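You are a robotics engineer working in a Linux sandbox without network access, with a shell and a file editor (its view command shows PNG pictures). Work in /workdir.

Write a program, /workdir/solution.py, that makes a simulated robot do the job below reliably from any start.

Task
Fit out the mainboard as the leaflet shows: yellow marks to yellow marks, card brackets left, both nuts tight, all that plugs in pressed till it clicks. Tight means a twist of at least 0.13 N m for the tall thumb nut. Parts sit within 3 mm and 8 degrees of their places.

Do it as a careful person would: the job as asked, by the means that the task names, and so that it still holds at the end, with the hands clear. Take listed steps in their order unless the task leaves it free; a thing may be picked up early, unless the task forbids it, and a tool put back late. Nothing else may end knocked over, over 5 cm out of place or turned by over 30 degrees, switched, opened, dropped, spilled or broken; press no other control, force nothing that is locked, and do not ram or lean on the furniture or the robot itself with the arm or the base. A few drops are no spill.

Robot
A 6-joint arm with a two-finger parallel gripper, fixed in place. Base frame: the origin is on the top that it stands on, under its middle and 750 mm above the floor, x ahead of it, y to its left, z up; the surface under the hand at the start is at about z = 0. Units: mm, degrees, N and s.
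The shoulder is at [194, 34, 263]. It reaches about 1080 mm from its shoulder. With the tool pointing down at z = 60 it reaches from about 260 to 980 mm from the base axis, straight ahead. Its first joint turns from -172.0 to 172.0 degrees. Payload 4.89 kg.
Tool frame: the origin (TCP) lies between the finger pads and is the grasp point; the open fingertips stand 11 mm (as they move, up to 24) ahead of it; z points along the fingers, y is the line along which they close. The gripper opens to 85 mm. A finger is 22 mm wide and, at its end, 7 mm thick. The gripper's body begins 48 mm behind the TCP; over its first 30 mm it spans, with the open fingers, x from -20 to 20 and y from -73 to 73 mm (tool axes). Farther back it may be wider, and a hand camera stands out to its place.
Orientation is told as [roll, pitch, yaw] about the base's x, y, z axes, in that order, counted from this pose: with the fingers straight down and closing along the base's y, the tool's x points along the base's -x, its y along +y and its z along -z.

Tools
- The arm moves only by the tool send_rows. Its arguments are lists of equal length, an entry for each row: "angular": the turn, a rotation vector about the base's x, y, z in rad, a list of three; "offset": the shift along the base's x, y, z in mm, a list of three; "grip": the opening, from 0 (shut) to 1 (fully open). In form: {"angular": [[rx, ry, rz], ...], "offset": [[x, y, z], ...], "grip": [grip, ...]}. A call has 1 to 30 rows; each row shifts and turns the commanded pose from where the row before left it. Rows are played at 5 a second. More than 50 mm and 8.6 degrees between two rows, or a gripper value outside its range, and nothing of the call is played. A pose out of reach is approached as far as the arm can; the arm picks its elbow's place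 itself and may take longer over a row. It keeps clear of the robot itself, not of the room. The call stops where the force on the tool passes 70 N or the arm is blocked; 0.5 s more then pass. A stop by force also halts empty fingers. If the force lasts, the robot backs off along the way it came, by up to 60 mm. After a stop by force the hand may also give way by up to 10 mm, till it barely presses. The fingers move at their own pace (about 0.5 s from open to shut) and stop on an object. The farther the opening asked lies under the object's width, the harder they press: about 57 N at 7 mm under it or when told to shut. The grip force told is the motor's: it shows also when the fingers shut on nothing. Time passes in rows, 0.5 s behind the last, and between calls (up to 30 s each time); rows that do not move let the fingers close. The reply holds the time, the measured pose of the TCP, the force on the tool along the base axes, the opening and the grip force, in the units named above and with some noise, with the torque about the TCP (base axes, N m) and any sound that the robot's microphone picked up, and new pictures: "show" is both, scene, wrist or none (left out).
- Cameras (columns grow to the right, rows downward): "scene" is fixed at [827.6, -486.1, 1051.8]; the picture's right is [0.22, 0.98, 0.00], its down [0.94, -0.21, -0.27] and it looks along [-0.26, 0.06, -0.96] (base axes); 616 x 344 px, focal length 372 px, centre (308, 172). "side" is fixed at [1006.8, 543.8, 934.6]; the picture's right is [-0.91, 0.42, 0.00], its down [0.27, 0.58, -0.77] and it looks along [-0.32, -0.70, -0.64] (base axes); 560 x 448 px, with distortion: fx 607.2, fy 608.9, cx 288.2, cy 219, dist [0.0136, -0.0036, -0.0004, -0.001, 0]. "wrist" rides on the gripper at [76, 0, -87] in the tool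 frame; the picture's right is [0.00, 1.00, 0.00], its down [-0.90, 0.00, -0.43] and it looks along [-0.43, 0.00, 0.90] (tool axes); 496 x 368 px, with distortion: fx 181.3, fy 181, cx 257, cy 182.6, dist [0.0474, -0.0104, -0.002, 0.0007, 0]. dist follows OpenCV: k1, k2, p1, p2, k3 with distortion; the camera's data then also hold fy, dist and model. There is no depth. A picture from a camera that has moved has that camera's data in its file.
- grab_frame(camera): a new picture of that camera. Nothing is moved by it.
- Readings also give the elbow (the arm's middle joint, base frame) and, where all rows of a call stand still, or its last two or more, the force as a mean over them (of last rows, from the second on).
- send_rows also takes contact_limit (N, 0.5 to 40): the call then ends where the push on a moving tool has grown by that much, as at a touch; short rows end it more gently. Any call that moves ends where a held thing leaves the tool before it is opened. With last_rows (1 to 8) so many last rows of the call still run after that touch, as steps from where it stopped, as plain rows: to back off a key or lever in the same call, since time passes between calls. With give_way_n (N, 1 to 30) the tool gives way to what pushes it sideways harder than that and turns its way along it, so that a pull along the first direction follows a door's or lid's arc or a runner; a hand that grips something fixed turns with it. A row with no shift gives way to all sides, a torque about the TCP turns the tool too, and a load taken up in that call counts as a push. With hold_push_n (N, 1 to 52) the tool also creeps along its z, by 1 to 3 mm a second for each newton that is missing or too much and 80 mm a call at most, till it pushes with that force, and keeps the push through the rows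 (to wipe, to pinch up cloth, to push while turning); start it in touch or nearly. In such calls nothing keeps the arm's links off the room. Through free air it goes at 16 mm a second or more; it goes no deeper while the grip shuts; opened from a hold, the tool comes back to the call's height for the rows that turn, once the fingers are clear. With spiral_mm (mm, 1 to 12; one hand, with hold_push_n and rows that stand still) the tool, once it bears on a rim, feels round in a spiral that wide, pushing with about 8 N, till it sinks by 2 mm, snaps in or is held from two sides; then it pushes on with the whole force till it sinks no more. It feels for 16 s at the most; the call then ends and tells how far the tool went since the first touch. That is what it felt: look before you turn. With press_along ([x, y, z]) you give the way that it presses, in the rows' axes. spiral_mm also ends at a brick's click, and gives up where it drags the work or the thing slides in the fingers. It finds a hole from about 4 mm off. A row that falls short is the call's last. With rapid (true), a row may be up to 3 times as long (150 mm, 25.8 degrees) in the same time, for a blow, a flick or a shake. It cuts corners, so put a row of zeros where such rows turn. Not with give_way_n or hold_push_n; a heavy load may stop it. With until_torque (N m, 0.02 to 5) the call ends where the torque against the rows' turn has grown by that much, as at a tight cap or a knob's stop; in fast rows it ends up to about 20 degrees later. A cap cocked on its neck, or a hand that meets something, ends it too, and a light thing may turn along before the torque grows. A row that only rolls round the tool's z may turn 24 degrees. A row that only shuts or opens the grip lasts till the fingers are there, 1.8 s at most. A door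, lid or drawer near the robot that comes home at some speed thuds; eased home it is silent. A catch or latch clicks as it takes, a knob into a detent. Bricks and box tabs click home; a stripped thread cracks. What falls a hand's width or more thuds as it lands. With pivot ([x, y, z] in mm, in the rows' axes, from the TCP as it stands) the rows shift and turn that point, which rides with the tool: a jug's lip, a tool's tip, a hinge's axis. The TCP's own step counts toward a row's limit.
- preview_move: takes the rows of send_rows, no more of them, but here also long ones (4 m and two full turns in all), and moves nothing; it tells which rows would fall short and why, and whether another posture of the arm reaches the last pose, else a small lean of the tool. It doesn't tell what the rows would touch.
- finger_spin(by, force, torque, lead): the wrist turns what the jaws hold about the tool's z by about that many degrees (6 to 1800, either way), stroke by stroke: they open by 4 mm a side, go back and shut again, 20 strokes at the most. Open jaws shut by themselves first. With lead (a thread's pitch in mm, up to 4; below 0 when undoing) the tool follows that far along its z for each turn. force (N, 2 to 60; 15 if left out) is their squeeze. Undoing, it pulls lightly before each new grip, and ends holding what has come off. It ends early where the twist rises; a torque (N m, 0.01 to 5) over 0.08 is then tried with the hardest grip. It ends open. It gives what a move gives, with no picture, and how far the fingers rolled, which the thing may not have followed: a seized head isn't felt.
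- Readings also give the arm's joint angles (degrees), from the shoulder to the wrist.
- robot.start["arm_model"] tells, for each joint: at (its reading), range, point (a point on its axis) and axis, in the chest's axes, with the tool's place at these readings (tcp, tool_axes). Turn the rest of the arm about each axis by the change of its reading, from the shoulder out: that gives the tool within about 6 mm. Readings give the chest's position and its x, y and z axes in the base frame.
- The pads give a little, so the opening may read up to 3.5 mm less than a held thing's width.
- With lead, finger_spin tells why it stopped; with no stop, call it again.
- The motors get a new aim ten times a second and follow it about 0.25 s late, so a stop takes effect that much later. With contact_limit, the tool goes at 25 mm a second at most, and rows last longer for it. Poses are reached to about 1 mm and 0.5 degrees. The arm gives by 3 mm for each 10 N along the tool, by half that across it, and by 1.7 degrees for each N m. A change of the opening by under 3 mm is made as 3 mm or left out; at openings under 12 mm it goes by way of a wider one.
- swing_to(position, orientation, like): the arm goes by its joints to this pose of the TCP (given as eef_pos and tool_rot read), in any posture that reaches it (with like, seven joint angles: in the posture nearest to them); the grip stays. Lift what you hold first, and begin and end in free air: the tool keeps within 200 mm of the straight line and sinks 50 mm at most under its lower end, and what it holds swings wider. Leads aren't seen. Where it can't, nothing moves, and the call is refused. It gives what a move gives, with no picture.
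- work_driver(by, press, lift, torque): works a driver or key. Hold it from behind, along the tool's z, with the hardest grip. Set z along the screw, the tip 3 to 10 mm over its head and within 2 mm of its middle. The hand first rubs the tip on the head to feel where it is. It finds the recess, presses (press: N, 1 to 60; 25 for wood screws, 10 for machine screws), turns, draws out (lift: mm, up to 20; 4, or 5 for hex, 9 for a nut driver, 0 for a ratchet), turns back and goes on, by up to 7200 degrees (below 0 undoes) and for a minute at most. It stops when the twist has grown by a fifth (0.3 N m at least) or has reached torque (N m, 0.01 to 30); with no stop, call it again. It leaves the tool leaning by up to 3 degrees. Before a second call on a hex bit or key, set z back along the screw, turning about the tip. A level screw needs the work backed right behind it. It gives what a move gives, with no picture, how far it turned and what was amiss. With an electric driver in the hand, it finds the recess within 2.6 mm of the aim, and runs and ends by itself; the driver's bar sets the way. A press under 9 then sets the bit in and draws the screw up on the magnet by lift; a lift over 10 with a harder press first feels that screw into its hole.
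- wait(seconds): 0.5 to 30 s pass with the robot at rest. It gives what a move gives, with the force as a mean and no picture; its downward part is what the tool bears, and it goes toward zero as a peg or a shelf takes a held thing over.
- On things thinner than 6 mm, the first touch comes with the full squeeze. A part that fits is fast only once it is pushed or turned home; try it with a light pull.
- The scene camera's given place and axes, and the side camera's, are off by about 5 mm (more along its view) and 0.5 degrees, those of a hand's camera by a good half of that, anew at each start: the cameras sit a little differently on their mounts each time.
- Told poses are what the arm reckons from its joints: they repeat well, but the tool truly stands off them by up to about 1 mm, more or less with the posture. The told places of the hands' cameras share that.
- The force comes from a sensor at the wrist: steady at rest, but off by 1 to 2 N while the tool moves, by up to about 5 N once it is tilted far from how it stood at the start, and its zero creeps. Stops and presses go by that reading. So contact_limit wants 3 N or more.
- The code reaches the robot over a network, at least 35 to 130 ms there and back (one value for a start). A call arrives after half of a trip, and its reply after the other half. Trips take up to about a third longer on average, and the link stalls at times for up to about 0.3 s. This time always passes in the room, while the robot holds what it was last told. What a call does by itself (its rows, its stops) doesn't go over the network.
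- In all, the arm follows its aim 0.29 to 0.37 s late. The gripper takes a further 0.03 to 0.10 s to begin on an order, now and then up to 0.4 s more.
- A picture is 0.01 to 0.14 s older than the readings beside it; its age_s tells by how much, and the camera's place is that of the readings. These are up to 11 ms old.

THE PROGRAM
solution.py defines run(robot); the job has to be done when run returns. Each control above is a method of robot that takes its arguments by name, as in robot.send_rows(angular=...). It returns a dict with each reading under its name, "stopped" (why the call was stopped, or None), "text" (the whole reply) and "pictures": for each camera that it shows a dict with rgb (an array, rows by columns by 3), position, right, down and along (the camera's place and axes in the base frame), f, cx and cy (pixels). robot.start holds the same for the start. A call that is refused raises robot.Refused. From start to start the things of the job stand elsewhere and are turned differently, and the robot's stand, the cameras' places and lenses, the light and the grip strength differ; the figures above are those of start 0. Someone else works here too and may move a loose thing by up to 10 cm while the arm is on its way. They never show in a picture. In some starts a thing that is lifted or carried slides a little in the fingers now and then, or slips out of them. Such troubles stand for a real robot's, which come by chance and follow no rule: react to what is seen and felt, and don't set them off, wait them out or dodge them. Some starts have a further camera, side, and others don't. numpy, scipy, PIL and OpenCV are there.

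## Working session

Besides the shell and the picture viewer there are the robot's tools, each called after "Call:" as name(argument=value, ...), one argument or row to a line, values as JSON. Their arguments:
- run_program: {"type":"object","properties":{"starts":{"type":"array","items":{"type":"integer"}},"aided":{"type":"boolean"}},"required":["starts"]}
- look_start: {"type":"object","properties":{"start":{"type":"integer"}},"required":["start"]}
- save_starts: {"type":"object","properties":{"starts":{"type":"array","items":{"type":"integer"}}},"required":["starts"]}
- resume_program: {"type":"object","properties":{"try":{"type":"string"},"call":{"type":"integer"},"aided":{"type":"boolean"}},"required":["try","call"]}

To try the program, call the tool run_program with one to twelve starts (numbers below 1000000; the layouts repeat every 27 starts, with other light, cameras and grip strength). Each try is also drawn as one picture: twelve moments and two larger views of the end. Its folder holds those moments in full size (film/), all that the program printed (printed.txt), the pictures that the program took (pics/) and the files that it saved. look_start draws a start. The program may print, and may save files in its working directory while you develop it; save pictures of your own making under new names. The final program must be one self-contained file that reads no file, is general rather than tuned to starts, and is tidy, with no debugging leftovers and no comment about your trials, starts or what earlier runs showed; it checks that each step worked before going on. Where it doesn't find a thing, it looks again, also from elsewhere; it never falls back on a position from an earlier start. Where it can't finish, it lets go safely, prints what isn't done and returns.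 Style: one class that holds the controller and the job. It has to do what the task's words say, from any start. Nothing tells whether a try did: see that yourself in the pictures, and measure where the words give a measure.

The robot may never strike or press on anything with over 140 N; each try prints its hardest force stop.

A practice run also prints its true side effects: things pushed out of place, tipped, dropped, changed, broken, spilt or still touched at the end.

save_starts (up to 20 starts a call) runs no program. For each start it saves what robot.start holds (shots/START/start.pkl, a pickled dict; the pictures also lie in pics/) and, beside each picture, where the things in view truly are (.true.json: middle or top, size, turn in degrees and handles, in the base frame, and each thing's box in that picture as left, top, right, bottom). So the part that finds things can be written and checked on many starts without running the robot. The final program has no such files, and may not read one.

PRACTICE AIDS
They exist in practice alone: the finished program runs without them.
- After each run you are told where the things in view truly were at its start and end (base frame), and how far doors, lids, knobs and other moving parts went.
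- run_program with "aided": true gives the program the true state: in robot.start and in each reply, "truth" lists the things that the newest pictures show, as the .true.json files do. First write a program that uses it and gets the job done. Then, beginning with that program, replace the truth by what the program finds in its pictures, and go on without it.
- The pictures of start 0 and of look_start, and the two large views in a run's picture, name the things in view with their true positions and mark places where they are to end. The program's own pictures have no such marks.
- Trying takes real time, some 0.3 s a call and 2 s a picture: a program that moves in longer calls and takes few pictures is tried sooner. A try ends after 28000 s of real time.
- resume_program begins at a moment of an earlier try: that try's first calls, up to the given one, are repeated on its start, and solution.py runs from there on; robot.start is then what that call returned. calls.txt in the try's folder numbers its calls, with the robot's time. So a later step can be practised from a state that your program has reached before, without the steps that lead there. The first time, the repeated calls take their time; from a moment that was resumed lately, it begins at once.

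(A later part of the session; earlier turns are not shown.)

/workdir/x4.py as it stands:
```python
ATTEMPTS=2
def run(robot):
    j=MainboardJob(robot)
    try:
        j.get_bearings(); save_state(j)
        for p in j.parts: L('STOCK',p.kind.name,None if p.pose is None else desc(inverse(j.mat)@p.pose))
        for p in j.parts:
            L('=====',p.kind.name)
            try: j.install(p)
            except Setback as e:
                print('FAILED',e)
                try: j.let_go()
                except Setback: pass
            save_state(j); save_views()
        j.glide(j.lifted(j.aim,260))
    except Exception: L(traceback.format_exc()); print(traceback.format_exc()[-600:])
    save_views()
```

View /workdir/v/a.png

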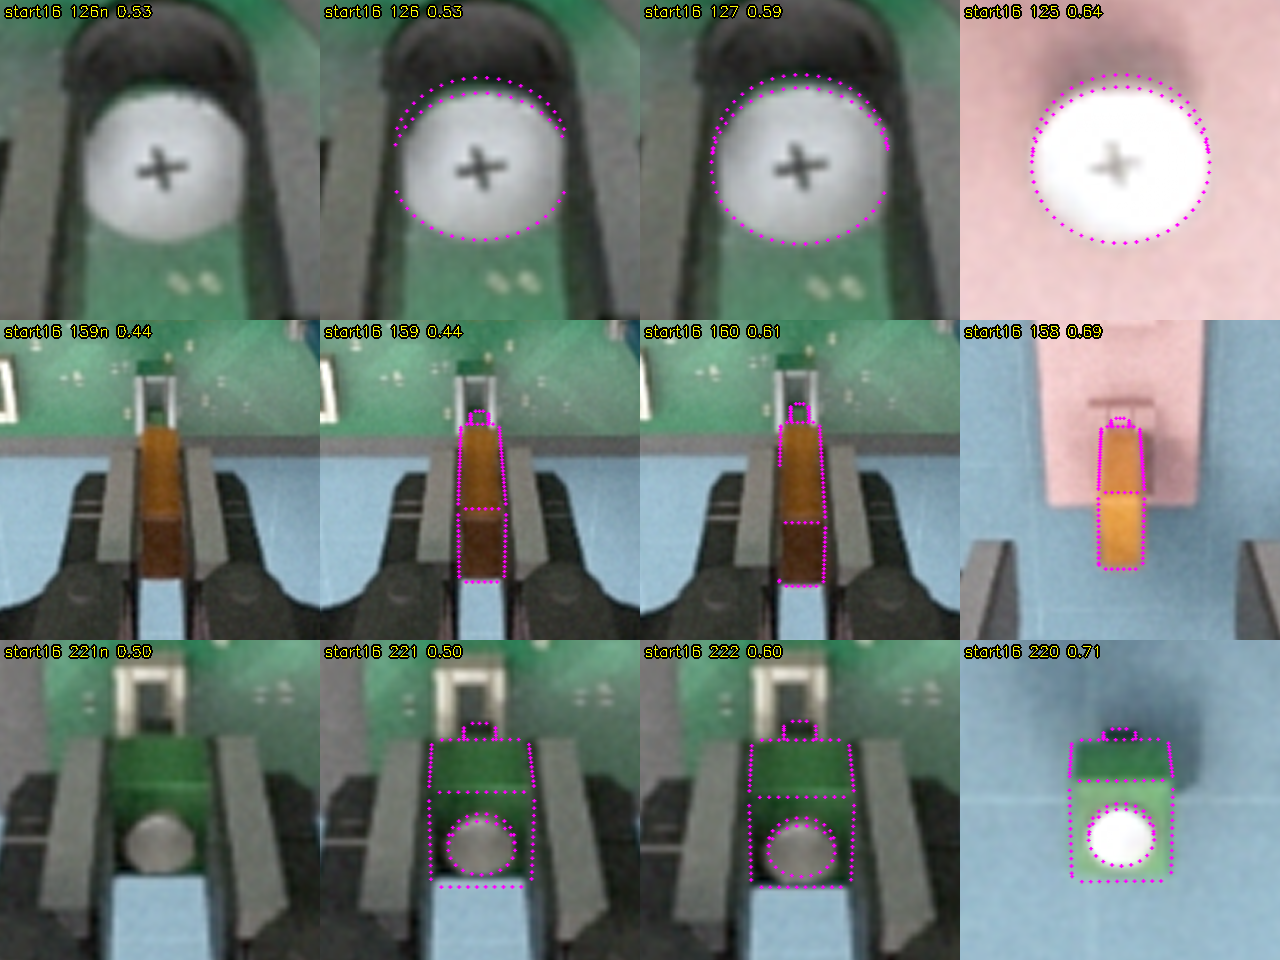

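```bash
cd /workdir; python lg.py '013_start1' 'memory' 1 30 | cut -c1-150 | grep -v line_up | sed -n '8,100p'
```

```text
347 {push: 9.4,sp: 3} -> SANK [0.1 -0.5 5.0] [-0.2 -0.7 0.1] F [0.3,0.2,0.1] w 6.8
349 #177 memory stick v [152] s0.62 n137 m0.64 e0.33 c0.67 [0.1,0,0,0,0.2,-0.1] lean 0.2
349 #178 memory stick v [152] s0.60 n144 m0.67 e0.37 c0.75 [0.4,0,-5.1,0.8,24.7,0] lean 9.7
352 touch [0.5 -0.4 4.8] [0.2 -0.3 -0.2] F [-0.5,0.1,0.3] w 6.8
353 {push: 10,sp: 4} -> SANK [0.4 -0.4 4.3] [-0.1 -0.6 -0.5] F [-0.2,1.1,0.8] w 6.8
354 {push: 31.0} [0.7 -0.5 -1.1] [0. -0.5 -0.2] F [-7.4,6.0,30.4] w 6.8 HEARD: 'snap'
358 #181 memory stick v [153] s0.75 n192 m0.80 e0.45 c0.80 [0.5,-0.2,-0.1,0.1,1.7,0] lean 1.8
358 < sits True cl True TE [-0.3 -0.8 -0.2] tilt 0 yaw -92.0 (est -92)
358 ===== memory stick
358 > pick memory stick at [280.9 50.6 25.7] lean 0 tilt 0 area 341.0
359 #182 memory stick v [154] s0.83 n196 m0.88 e0.51 c0.82 [0.5,-0.1,0,0,0,-0.3] lean 0.1
363 #183 memory stick v [155] s0.70 n200 m0.76 e0.43 c0.79 [0.5,0.1,0,0,0.7,0.5] lean 0.8
363 #184 memory stick v [155] s0.70 n167 m0.82 e0.51 c0.86 [1.3,0,2.1,-0.1,-5.4,0.6] lean 9.5
368 touch [-0.5 -0.2 8.3] [0.1 0. 0.1] F [-1.7,-0.7,0.8] w 6.8
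369 {push: 9.4,sp: 3} -> SANK [-0.7 -0.7 7.8] [0 -1.1 0.5] F [0.2,0.2,1.3] w 6.8
371 #186 memory stick v [156] s0.71 n193 m0.76 e0.42 c0.80 [0.1,0,0,0,0.2,0] lean 0.4
371 #187 memory stick v [156] s0.76 n200 m0.82 e0.48 c0.81 [5.0,0,-8.4,-1.0,-19.3,-0.1] lean 4.4
374 touch [-0.6 -0.4 8.4] [0.1 0. -0.] F [-1.6,0.5,0.8] w 6.8
375 {push: 9.5,sp: 4} -> SANK [-0.5 -0.3 7.8] [-0.2 -0.8 0.4] F [0.5,1.1,1.1] w 6.8
377 #189 memory stick v [157] s0.70 n193 m0.76 e0.43 c0.79 [0,0,0,0,-0.1,0] lean 0.1
377 #190 memory stick v [157] s0.74 n196 m0.81 e0.47 c0.81 [5.0,0,-7.6,-1.0,-19.7,0] lean 4.7
382 touch [-0.5 -0.4 8.5] [-0.2 0.1 0.] F [-2.1,0.8,0.3] w 6.8
383 {push: 9.4,sp: 4} -> SANK [-0.4 -0.5 7.7] [0. -0.8 0.4] F [-0.1,1.4,1.6] w 6.8
384 SETBACK it would not go in
385 > set_down at [243. 45. 8.] lean 0 w 6.8
386 #192 memory stick v [158] s0.73 n201 m0.76 e0.40 c0.78 [-0.1,0.3,0,-0.1,-0.3,-0.8] lean 0.4
386 #193 memory stick v [158] s0.76 n202 m0.80 e0.44 c0.78 [-2.9,0.4,-6.7,0,16.3,-0.7] lean 1.4
388 touch [0.6 -0.4 10.3] [-0.2 -0.4 0.1] F [-0.6,0.7,1.2] w 6.8
389 {push: 9.3,sp: 3} [0.8 -0.9 6.0] [0.5 -3.4 -0.9] F [0.4,6.5,7.2] w 6.8
391 touch [0.2 -2.0 6.1] [0.4 -3.4 -0.7] F [-0.9,1.0,0.5] w 6.8
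392 {push: 9.3,sp: 3} [3.1 -2.8 5.7] [0.1 -3.6 -1.5] F [2.7,3.1,7.7] w 7.2
395 #194 memory stick v [159] s0.75 n198 m0.77 e0.40 c0.77 [-0.1,0,0,0,-0.5,0.1] lean 0.3
395 #195 memory stick v [159] s0.76 n203 m0.79 e0.44 c0.78 [-3.0,0,-4.6,-0.2,15.5,0.1] lean 0.8
466 ===== memory stick
466 > pick memory stick at [319. 50.5 25.6] lean 0 tilt 0 area 341.0
467 #210 memory stick v [176] s0.40 n197 m0.31 e09 c0.24 [-0.6,1.3,0,0,0,0.4] lean 0.5
467 > inspect memory stick at [319. 50.5 25.6] lean 0
470 #211 memory stick v [177,178,179] s0.60 n818 m0.53 e0.31 c0.32 [1.6,2.1,0.9,2.3,3.7,176.8] lean 3.3
470 #212 memory stick v [177,178,179] s0.80 n781 m0.80 e0.47 c0.66 [9.1,1.8,0.3,-2.6,2.5,86.0] lean 3.3
470 < inspect True lean 3 TE [-0.4 -0.2 0.3] tilt 4 yaw 86.0 (est 86)
470 SETBACK it is not where it was
471 > pick memory stick at [320.8 41.4 25.9] lean 3 tilt 3 area 341.0
472 #213 memory stick v [180] s0.84 n194 m0.88 e0.51 c0.84 [0.4,-0.1,0,0,0,-0.1] lean 3.3
476 #214 memory stick v [181] s0.69 n206 m0.77 e0.44 c0.82 [0.3,0,0,0,-0.2,0.2] lean 0.2
476 #215 memory stick v [181] s0.71 n218 m0.78 e0.46 c0.80 [5.7,0,-5.9,-0.7,-20,0] lean 5.0
480 touch [0 -0.8 6.6] [-0.3 0.2 -0.2] F [-1.4,-0.9,0.1] w 6.8
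481 {push: 9.9,sp: 3} -> SANK [0 -0.5 4.9] [-0.2 -0.6 0.1] F [-0.2,-0.2,0.7] w 6.8
482 touch [0 -0.5 4.9] [-0.2 -0.6 0.2] F [-0.9,-0.1,0.8] w 6.8
483 {push: 9.9,sp: 3} -> SANK [0 -0.6 4.6] [-0.2 -1.2 -0.1] F [0.3,-0.4,0.5] w 6.8
485 #217 memory stick v [182] s0.71 n210 m0.78 e0.43 c0.82 [0.1,0,0,0,-0.1,0.1] lean 0.1
485 #218 memory stick v [182] s0.77 n209 m0.82 e0.46 c0.81 [5.4,0,-5.4,-0.7,-19.4,0] lean 4.2
489 touch [0.2 -0.8 5.4] [-0.1 0.1 0.3] F [-0.7,0.2,0.1] w 6.8
490 {push: 9.3,sp: 4} -> SANK [0.1 -0.8 4.9] [-0.3 -0.7 0.4] F [-0.2,0.7,1.7] w 6.8
492 #220 memory stick v [183] s0.71 n203 m0.78 e0.44 c0.82 [0.1,0,0,0,0,0] lean 0.1
492 #221 memory stick v [183] s0.76 n205 m0.82 e0.47 c0.81 [5.3,0,-5.9,-0.9,-19.3,0] lean 4.3
494 touch [0.4 -0.8 5.1] [-0.2 0. -0.] F [-1.1,-0.4,0.2] w 6.8
495 {push: 9.8,sp: 4} -> SANK [0.3 -0.6 5.1] [-1. -0.5 -0.] F [-0.5,-0.9,0.8] w 6.8
496 SETBACK it would not go in
497 > set_down at [243. 45. 8.] lean 0 w 6.8
498 #223 memory stick v [184] s0.76 n203 m0.77 e0.40 c0.75 [0.2,0.2,0,0,-0.2,-0.5] lean 0.5
552 ===== memory stick
552 > pick memory stick at [357. 50.6 25.5] lean 0 tilt 0 area 341.0
553 #235 memory stick v [190] s0.38 n193 m0.31 e0.11 c0.26 [1.0,1.1,0,0,0,0.8] lean 0.3
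553 > inspect memory stick at [357. 50.6 25.5] lean 0
556 #236 memory stick v [191,192,193] s0.35 n866 m0.34 e0.11 c0.46 [3.7,2.8,1.8,-0.7,0.7,0.1] lean 1.0
556 #237 memory stick v [191,192,193] s0.64 n785 m0.67 e0.32 c0.75 [8.9,0.6,0.5,1.3,-1.6,86.1] lean 2.0
556 < inspect True lean 2 TE [2.9 -1.1 0.3] tilt 0 yaw 86.0 (est 86)
556 SETBACK it is not where it was
557 > pick memory stick at [357.7 41.6 25.9] lean 2 tilt 2 area 341.0
558 #238 memory stick v [194] s0.78 n193 m0.85 e0.51 c0.82 [2.7,-0.5,0,0,0.1,0] lean 2.0
562 #239 memory stick v [195] s0.73 n208 m0.80 e0.45 c0.84 [-0.2,0.1,0,0,-0.4,0.3] lean 0.9
562 #240 memory stick v [195] s0.76 n210 m0.82 e0.46 c0.83 [5.1,0,-5.8,-0.7,-20.4,0.3] lean 5.7
566 touch [0.6 -0.7 6.] [0.1 0.3 0.] F [-0.5,-0.5,0.7] w 6.8
567 {push: 9.5,sp: 3} -> SANK [0.5 -0.7 5.3] [-0.2 -0.6 0.3] F [0.1,0.1,1.6] w 6.8
569 #242 memory stick v [196] s0.74 n198 m0.81 e0.45 c0.84 [0,0,0,0,-0.1,0] lean 0.2
569 #243 memory stick v [196] s0.76 n206 m0.83 e0.48 c0.83 [5.4,-0.1,-7.5,-1.0,-20.6,-0.1] lean 5.5
571 touch [0.4 -0.8 5.4] [-0.2 0. -0.2] F [-1.1,-0.4,0.4] w 6.8
572 {push: 9.3,sp: 4} -> SANK [0.5 -0.8 5.5] [-0.3 -0.7 -0.] F [0,0,0.5] w 6.8
574 #245 memory stick v [197] s0.74 n197 m0.81 e0.45 c0.84 [0,0,0,0,-0.1,-0.1] lean 0.3
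574 #246 memory stick v [197] s0.75 n196 m0.82 e0.47 c0.84 [3.2,0,-4.3,-0.6,-15.7,-0.1] lean 0.9
579 touch [0.5 -0.9 5.7] [0.1 0.1 0.] F [-0.9,-0.5,1.0] w 6.8
580 {push: 9.1,sp: 4} -> SANK [0.5 -1.0 5.3] [-0.2 -0.9 0.] F [1.0,0,0.9] w 6.8
581 SETBACK it would not go in
582 > set_down at [243. 45. 8.] lean 0 w 6.8
583 #248 memory stick v [198] s0.75 n204 m0.75 e0.40 c0.71 [-0.1,0.2,0,0,0.1,-0.3] lean 0.1
583 #249 memory stick v [198] s0.78 n214 m0.78 e0.42 c0.73 [-3.6,0.2,-5.0,0,16.5,-0.3] lean 1.4
```

```bash
cd /workdir; grep -n -A22 "pick coin cell" runs/010_start0/log.txt | sed -E "s/\{?\"joints allow[^]]*\]\}?//; s/stopped in row [0-9]+: the force on the tool changed[^[]*got/TOUCH/; s/'stopped in row.*//" | cut -c1-220 | head -24; python lg.py '013_start16' 'cell' 0 | sed -n '14,40p' | cut -c1-130;  python lg.py '013*' 'beeper' 0 30 | cut -c1-130 | grep -v line_up
```

```text
293:[353] > pick coin cell at [-208.2 -115.4   19.5] lean 0 tilt 0 area 12
294-[355]   search 78 coin cell v [69] score 0.63 seen 90 merit 0.68 e0.37 c0.72 [-0.34, 0.15, -0.06, 0.01, 0.04, 0.0] lean 0.0
295-[360] send_rows {'contact_limit': 8} -> None [610.8, -611.3, 48.5] F [1.9, -0.2, -0.3] T [0.03, 0.25, 0.0] w 28.0 0.0 
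296-[365] > mount_part tilt 0 w 19.5
297-[367]   fit 79 coin cell v [70] score 0.49 seen 107  [0.97, 0.1, 0.16, 0.05, -0.16, 0.0] lean 0.3
298-[367]   fit 80 board v [70] score 0.69 seen 2257  [0.37, 0.19, 0.07, 0.01, 0.01, 0.04] lean 0.0
299-[372] send_rows {'contact_limit': 5} -> TOUCH [601.2, -371.6, 51.6] F [1.6, 0.4, 0.4] T [-0.05, 0.17, 0.01] w 19.5 33.4 , 
300-[372]    contact True height 1.84 [-0.19, -0.3, 1.84, -0.06, 0.11, 0.16]
301-[372] 
302-[374] STATE 374 1651s
303-[374] ===== chipset cooler
304-[374] > pick chipset cooler at [ 395.9 -156.     8.9] lean 180 tilt 45 area 210
305-[376]   search 81 chipset cooler v [71] score 0.79 seen 164 merit 0.72 e0.28 c0.77 [0.7, 0.59, 0.02, -0.03, 0.02, -0.38] lean 179.7
306-[381] send_rows {'contact_limit': 8} -> None [661.5, -0.4, 32.0] F [-0.7, 1.1, 0.9] T [-0.08, -0.18, 0.06] w 38.4 0.0 
307-[386] > set_down at [ 392.  -160.1   17.2] lean 90 w 30.1
308-[388]   fit 82 chipset cooler v [72] score 0.47 seen 194  [0.12, 0.57, 1.12, 0.14, -0.04, 0.07] lean 89.9
309-[390] send_rows {'contact_limit': 3.5} -> TOUCH [660.8, -21.6, 30.7] F [3.9, -0.5, 0.1] T [0.14, 0.37, 0.43] w 30.1 43.8 , 
310-[392] > inspect chipset cooler at [ 400.3 -160.    17.7] lean 90
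311-[398]   search 83 chipset cooler v [73, 74, 75] score 0.72 seen 592 merit 0.77 e0.42 c0.81 [0.65, -0.96, -2.84, -0.65, -0.16, -0.01] lean 90.4
312-[398] > pick chipset cooler at [ 399.4 -160.7   14.9] lean 90 tilt 45 area 229
313-[400]   search 84 chipset cooler v [76] score 0.54 seen 208 merit 0.60 e0.30 c0.74 [0.23, 0.49, 0.04, -0.08, -0.01, 0.18] lean 90.5
314-[405] send_rows {'contact_limit': 8} -> None [661.5, 13.6, 31.4] F [-0.9, 1.2, 0.7] T [-0.06, -0.17, 0.03] w 38.1 0.1 
315-[410] > set_down at [ 400. -160.    0.] lean 0 w 30.1
257 > pick coin cell at [33.3 -105.5 22.1] lean 1 tilt 1 area 14.0
266 < line_up [-0.1 0.3 5.3] [0. -0.1 -0.1]
267 {cl: 4} [0 0.2 -4.5] [0. -0.1 -0.1] F [0.1,0.1,-0.5] w 19.1
269 > press_home seat z 24.7 top+tip 51.80
271 touch [700.8,-369.1,54.2] F [0.4,0.1,0.7] w 0
272 {push: 24.6} [700.7,-369.0,53.7] F [-6.0,5.7,25.7] w 0
274 {push: 49.6} [701.0,-369.3,53.6] F [-9.7,8.5,48.2] w 0
277 > inspect coin cell at [31.5 -104.4 19.9] lean 0 K
280 < inspect True lean 7
280 < sits False cl False
280 SETBACK it is not home
281 > pick coin cell at [30.7 -100.9 21.8] lean 7 tilt 2 area 9.25
288 < line_up [0 0.1 5.8] [-0.1 0.1 -0.]
289 {cl: 4} [0 0 -4.7] [-0.1 0.1 -0.] F [0.4,0.1,1.2] w 19.5
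291 > press_home seat z 24.7 top+tip 51.80
293 touch [700.4,-369.0,54.4] F [0.4,0.5,0.8] w 0
294 {push: 24.8} [700.8,-369.1,53.9] F [-6.9,6.2,25.4] w 0
296 {push: 49.8} [701.4,-369.3,53.6] F [-11.1,9.9,49.5] w 0
299 > inspect coin cell at [31.2 -104.9 20.3] lean 0 K
302 < inspect True lean 8
302 < sits False cl False
302 SETBACK it is not home
303 > pick coin cell at [30. -99.8 21.9] lean 8 tilt 3 area 9.25
310 < line_up [0.5 -0.4 4.9] [0.2 -0.2 0.1]
311 {cl: 4} [0.6 -0.6 -3.8] [0.2 -0.2 0.1] F [-0.4,0.2,0.1] w 19.5
313 > press_home seat z 24.7 top+tip 51.80
315 touch [700.6,-368.4,54.2] F [0.2,0.4,0.4] w 0
##### 013_start1
829 ===== beeper
829 > pick beeper at [407.3 -133.5 7.2] lean 91 tilt 43 area 61.25
833 > set_down at [380. -160. 0.3] lean 0 w 14.8
834 {} -> stopped in row 23: the held thing left the tool [729.0,-11.6,75.6] F [-0.4,1.5,1.6] w 5.2 ,HEARD: 'thud'
834 SETBACK stopped in row 23: the held thing left the tool
836 > find_again beeper
840 > inspect beeper at [380.2 -158.4 10.5] lean 1
843 < inspect True lean 1 TE [0. -1. 1.1] tilt 0 yaw 32.0 (est -172)
843 > pick beeper at [380.3 -158.3 10.1] lean 1 tilt 10 area 59.75
850 touch [1.4 -1.0 -0.4] [0 0. 0.2] F [-0.8,0.3,1.2] w 14.8
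851 {push: 31.0} [3.4 -3.4 -1.7] [-0.3 0. 0.2] F [-0.1,1.9,29.9] w 14.8
854 > press_home seat z 22.9 top+tip 67.50
856 {cl: 4} [439.3,-430.8,63.4] F [-1.1,0,0.4] w 0
858 > inspect beeper at [-31.8 112.9 27.8] lean 0 K
861 < inspect False
861 < sits False cl False
861 SETBACK it is not home
862 > find_again beeper
866 > inspect beeper at [-33.2 100.3 25.8] lean 104
869 < inspect True lean 103 TE [0.1 -0.3 0.7] tilt 102 yaw 62.0 (est 63)
869 SETBACK there is no way to take it
870 SETBACK there is no way to take it
870 SETBACK the beeper could not be fitted: there is no way to take it
##### 013_start10
494 ===== beeper
494 > pick beeper at [293.5 -121.2 7.4] lean 89 tilt 46 area 16.5
498 > set_down at [380. -160. -0.] lean 0 w 14.1
501 {cl: 3.5} -> TOUCH [725.4,-25.4,39.6] F [-0.3,-0.7,1.9] w 14.1
503 > inspect beeper at [379.4 -160.7 21.] lean 0 K
506 < inspect False
506 SETBACK it did not stay where it was put
507 > find_again beeper
511 > inspect beeper at [380. -161.5 10.6] lean 1
514 < inspect True lean 1 TE [0.1 -0.9 0.5] tilt 0 yaw 19.0 (est 157)
514 > pick beeper at [380. -161.7 10.5] lean 1 tilt 1 area 69.0
519 {} -> stopped in row 11: the held thing left the tool [22.5 112.5 48.6] [0.4 -0.2 25.] F [1.3,0.9,0.1] w 6.4
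519 SETBACK stopped in row 11: the held thing left the tool
521 > find_again beeper
525 > inspect beeper at [242.2 -137.3 10.5] lean 1
528 < inspect True lean 0 TE [0.2 -0.2 0.9] tilt 0 yaw -10 (est 60)
528 > pick beeper at [242.3 -137.5 10.1] lean 0 tilt 0 area 69.0
538 touch [-0.3 -0.7 1.4] [0 -0.1 -0.2] F [1.6,0.5,0.9] w 14.7
539 {push: 30.6} [0.1 -0.4 0.9] [0.1 0.1 -0.2] F [-6.8,7.4,31.0] w 14.7
542 > press_home seat z 23.2 top+tip 67.80
543 {} [650.3,-327.0,86.6] F [1.0,1.1,-0.1] w 0 ,HEARD: 'thud,thud,thud,thud'
544 {cl: 4} [650.3,-327.0,63.8] F [1.2,1.4,0.2] w 0
546 > inspect beeper at [71.3 -104.4 27.8] lean 0 K
549 < inspect False
549 < sits False cl False
549 SETBACK it is not home
550 > find_again beeper
554 > inspect beeper at [-13.3 19.1 23.6] lean 89
557 < inspect False
##### 013_start16
494 ===== beeper
494 > pick beeper at [454.2 25.9 7.2] lean 90 tilt 3 area 80
498 > set_down at [376. -150.4 7.6] lean 90 w 14.8
501 {cl: 3.5} -> TOUCH [760.4,-18.5,31.3] F [0.7,0,0] w 14.8
503 > inspect beeper at [380.2 -160.7 7.3] lean 90 K
506 < inspect True lean 90 TE [-0.3 0.6 0.6] tilt 91 yaw -62.0 (est 115)
506 > pick beeper at [379.6 -160.4 7.5] lean 90 tilt 48 area 64.0
510 > set_down at [380. -160. 0.1] lean 0 w 14.8
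513 {cl: 3.5} [739.2,-26.9,36.6] F [1.2,1.9,1.2] w 14.8
515 > inspect beeper at [380.3 -160.3 8.9] lean 0 K
518 < inspect True lean 2 TE [-1. -0.1 0.8] tilt 0 yaw -147.0 (est 30)
518 > pick beeper at [380.3 -161. 10.2] lean 2 tilt 2 area 69.0
526 touch [1.7 -0.9 1.5] [0.1 -0.2 0.1] F [0.5,-0.3,0.3] w 14.8
527 {push: 29.4} [2.2 -3.7 -0.8] [-0.4 -0.3 -0.] F [-7.8,-1.8,28.0] w 14.8
530 > press_home seat z 23.2 top+tip 67.80
532 {cl: 4} [700.5,-328.4,63.6] F [0.5,-0.4,-0.5] w 0
534 > inspect beeper at [71. -105.6 27.6] lean 0 K
537 < inspect True lean 103 TE [-0.6 0.5 0.4] tilt 103 yaw 90 (est 91)
537 < sits False cl False TE [-0.6 0.5 0.4] tilt 103 yaw 90 (est 91)
537 SETBACK it is not home
538 > pick beeper at [58.7 -105.5 25.6] lean 103 tilt 52 area 71.75
542 > set_down at [380. -160. 2.2] lean 0 w 14.8
546 {cl: 3.5} [771.6,-10.8,31.7] F [-0.1,-1.0,-1.8] w 14.8
548 > inspect beeper at [380.4 -160.3 11.2] lean 0 K
551 < inspect True lean 1 TE [-0.7 0.3 0.6] tilt 0 yaw -152.0 (est -150)
551 SETBACK the beeper could not be fitted: None
##### 013_start17
398 ===== beeper
398 > pick beeper at [435. -50.5 7.] lean 91 tilt 46 area 61.75
402 > set_down at [380. -160. 0.2] lean 0 w 14.8
406 {cl: 3.5} -> TOUCH [672.1,-68.6,35.1] F [0.2,-1.0,0.3] w 14.8
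408 > inspect beeper at [380. -160.8 16.8] lean 0 K
411 < inspect True lean 2 TE [-0.8 1. 0.2] tilt 0 yaw -1.0 (est 0)
411 > pick beeper at [379.8 -160.4 10.5] lean 2 tilt 2 area 69.0
418 touch [0.3 0.1 5.4] [-0.3 0.2 -0.2] F [0.1,-1.5,-0.6] w 14.8
419 {push: 8.2,sp: 3} -> SANK [0.1 0.2 4.4] [0. -1. -0.1] F [2.2,-0.9,-0.4] w 14.8
423 touch [0.1 0.2 5.1] [-0.1 0.2 9.] F [-0.5,-1.4,-0.6] w 14.8
424 {push: 7.1,sp: 4} -> SANK [0 0.3 4.7] [-0.2 -0.7 9.] F [1.8,-1.6,-0.1] w 14.8
429 touch [0.1 0.4 6.8] [-0.1 0.1 -9.1] F [-0.1,-1.2,-0.7] w 14.8
430 {push: 7.7,sp: 4} -> SANK [0 0.3 5.1] [0.1 -0.9 -8.3] F [2.4,-1.7,-0.2] w 14.8
431 touch [0 0.3 5.0] [0.1 -0.9 -8.3] F [1.0,-1.6,-0.1] w 14.8
432 {push: 7.7,sp: 4} -> SANK [0 0.3 5.1] [0.1 -1.6 -7.4] F [1.2,-0.8,0.1] w 14.8
436 touch [0 -0.3 0.6] [-0.1 0. 18.] F [0.2,-1.5,0.2] w 14.8
437 {push: 28.7} [1.2 -3.5 -1.4] [-0.7 -0.1 17.9] F [-0.1,-3.9,24.8] w 14.8
440 > press_home seat z 23.5 top+tip 68.10
442 {cl: 4} [600.9,-379.1,63.8] F [-0.5,-1.5,-0.7] w 0
444 > inspect beeper at [71.7 -104.2 27.8] lean 0 K
447 < inspect False
447 < sits False cl False
447 SETBACK it is not home
448 > find_again beeper
467 > inspect beeper at [-287.4 36.8 15.2] lean 88
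470 < inspect False
```

```bash
cd /workdir; wc -l src/*.py hook.py x4.py; cat build.sh
```

```text
  395 src/a_geometry.py
  231 src/b_models.py
  325 src/c_finding.py
   78 src/d_grips.py
  164 src/e_motion.py
  238 src/f_seeing.py
  302 src/g_handling.py
   92 hook.py
   17 x4.py
 1842 total
#!/bin/bash
# build.sh            -> clean solution.py ; build.sh file.py -> solution.py with that dev script appended
cd /workdir; cat src/*.py > solution.py
if [ -n "$1" ]; then printf '\n\nexec(compile(open("/workdir/hook.py").read(),"hook.py","exec"))\n' >> solution.py; cat $1 >> solution.py; fi
python -m py_compile solution.py
```

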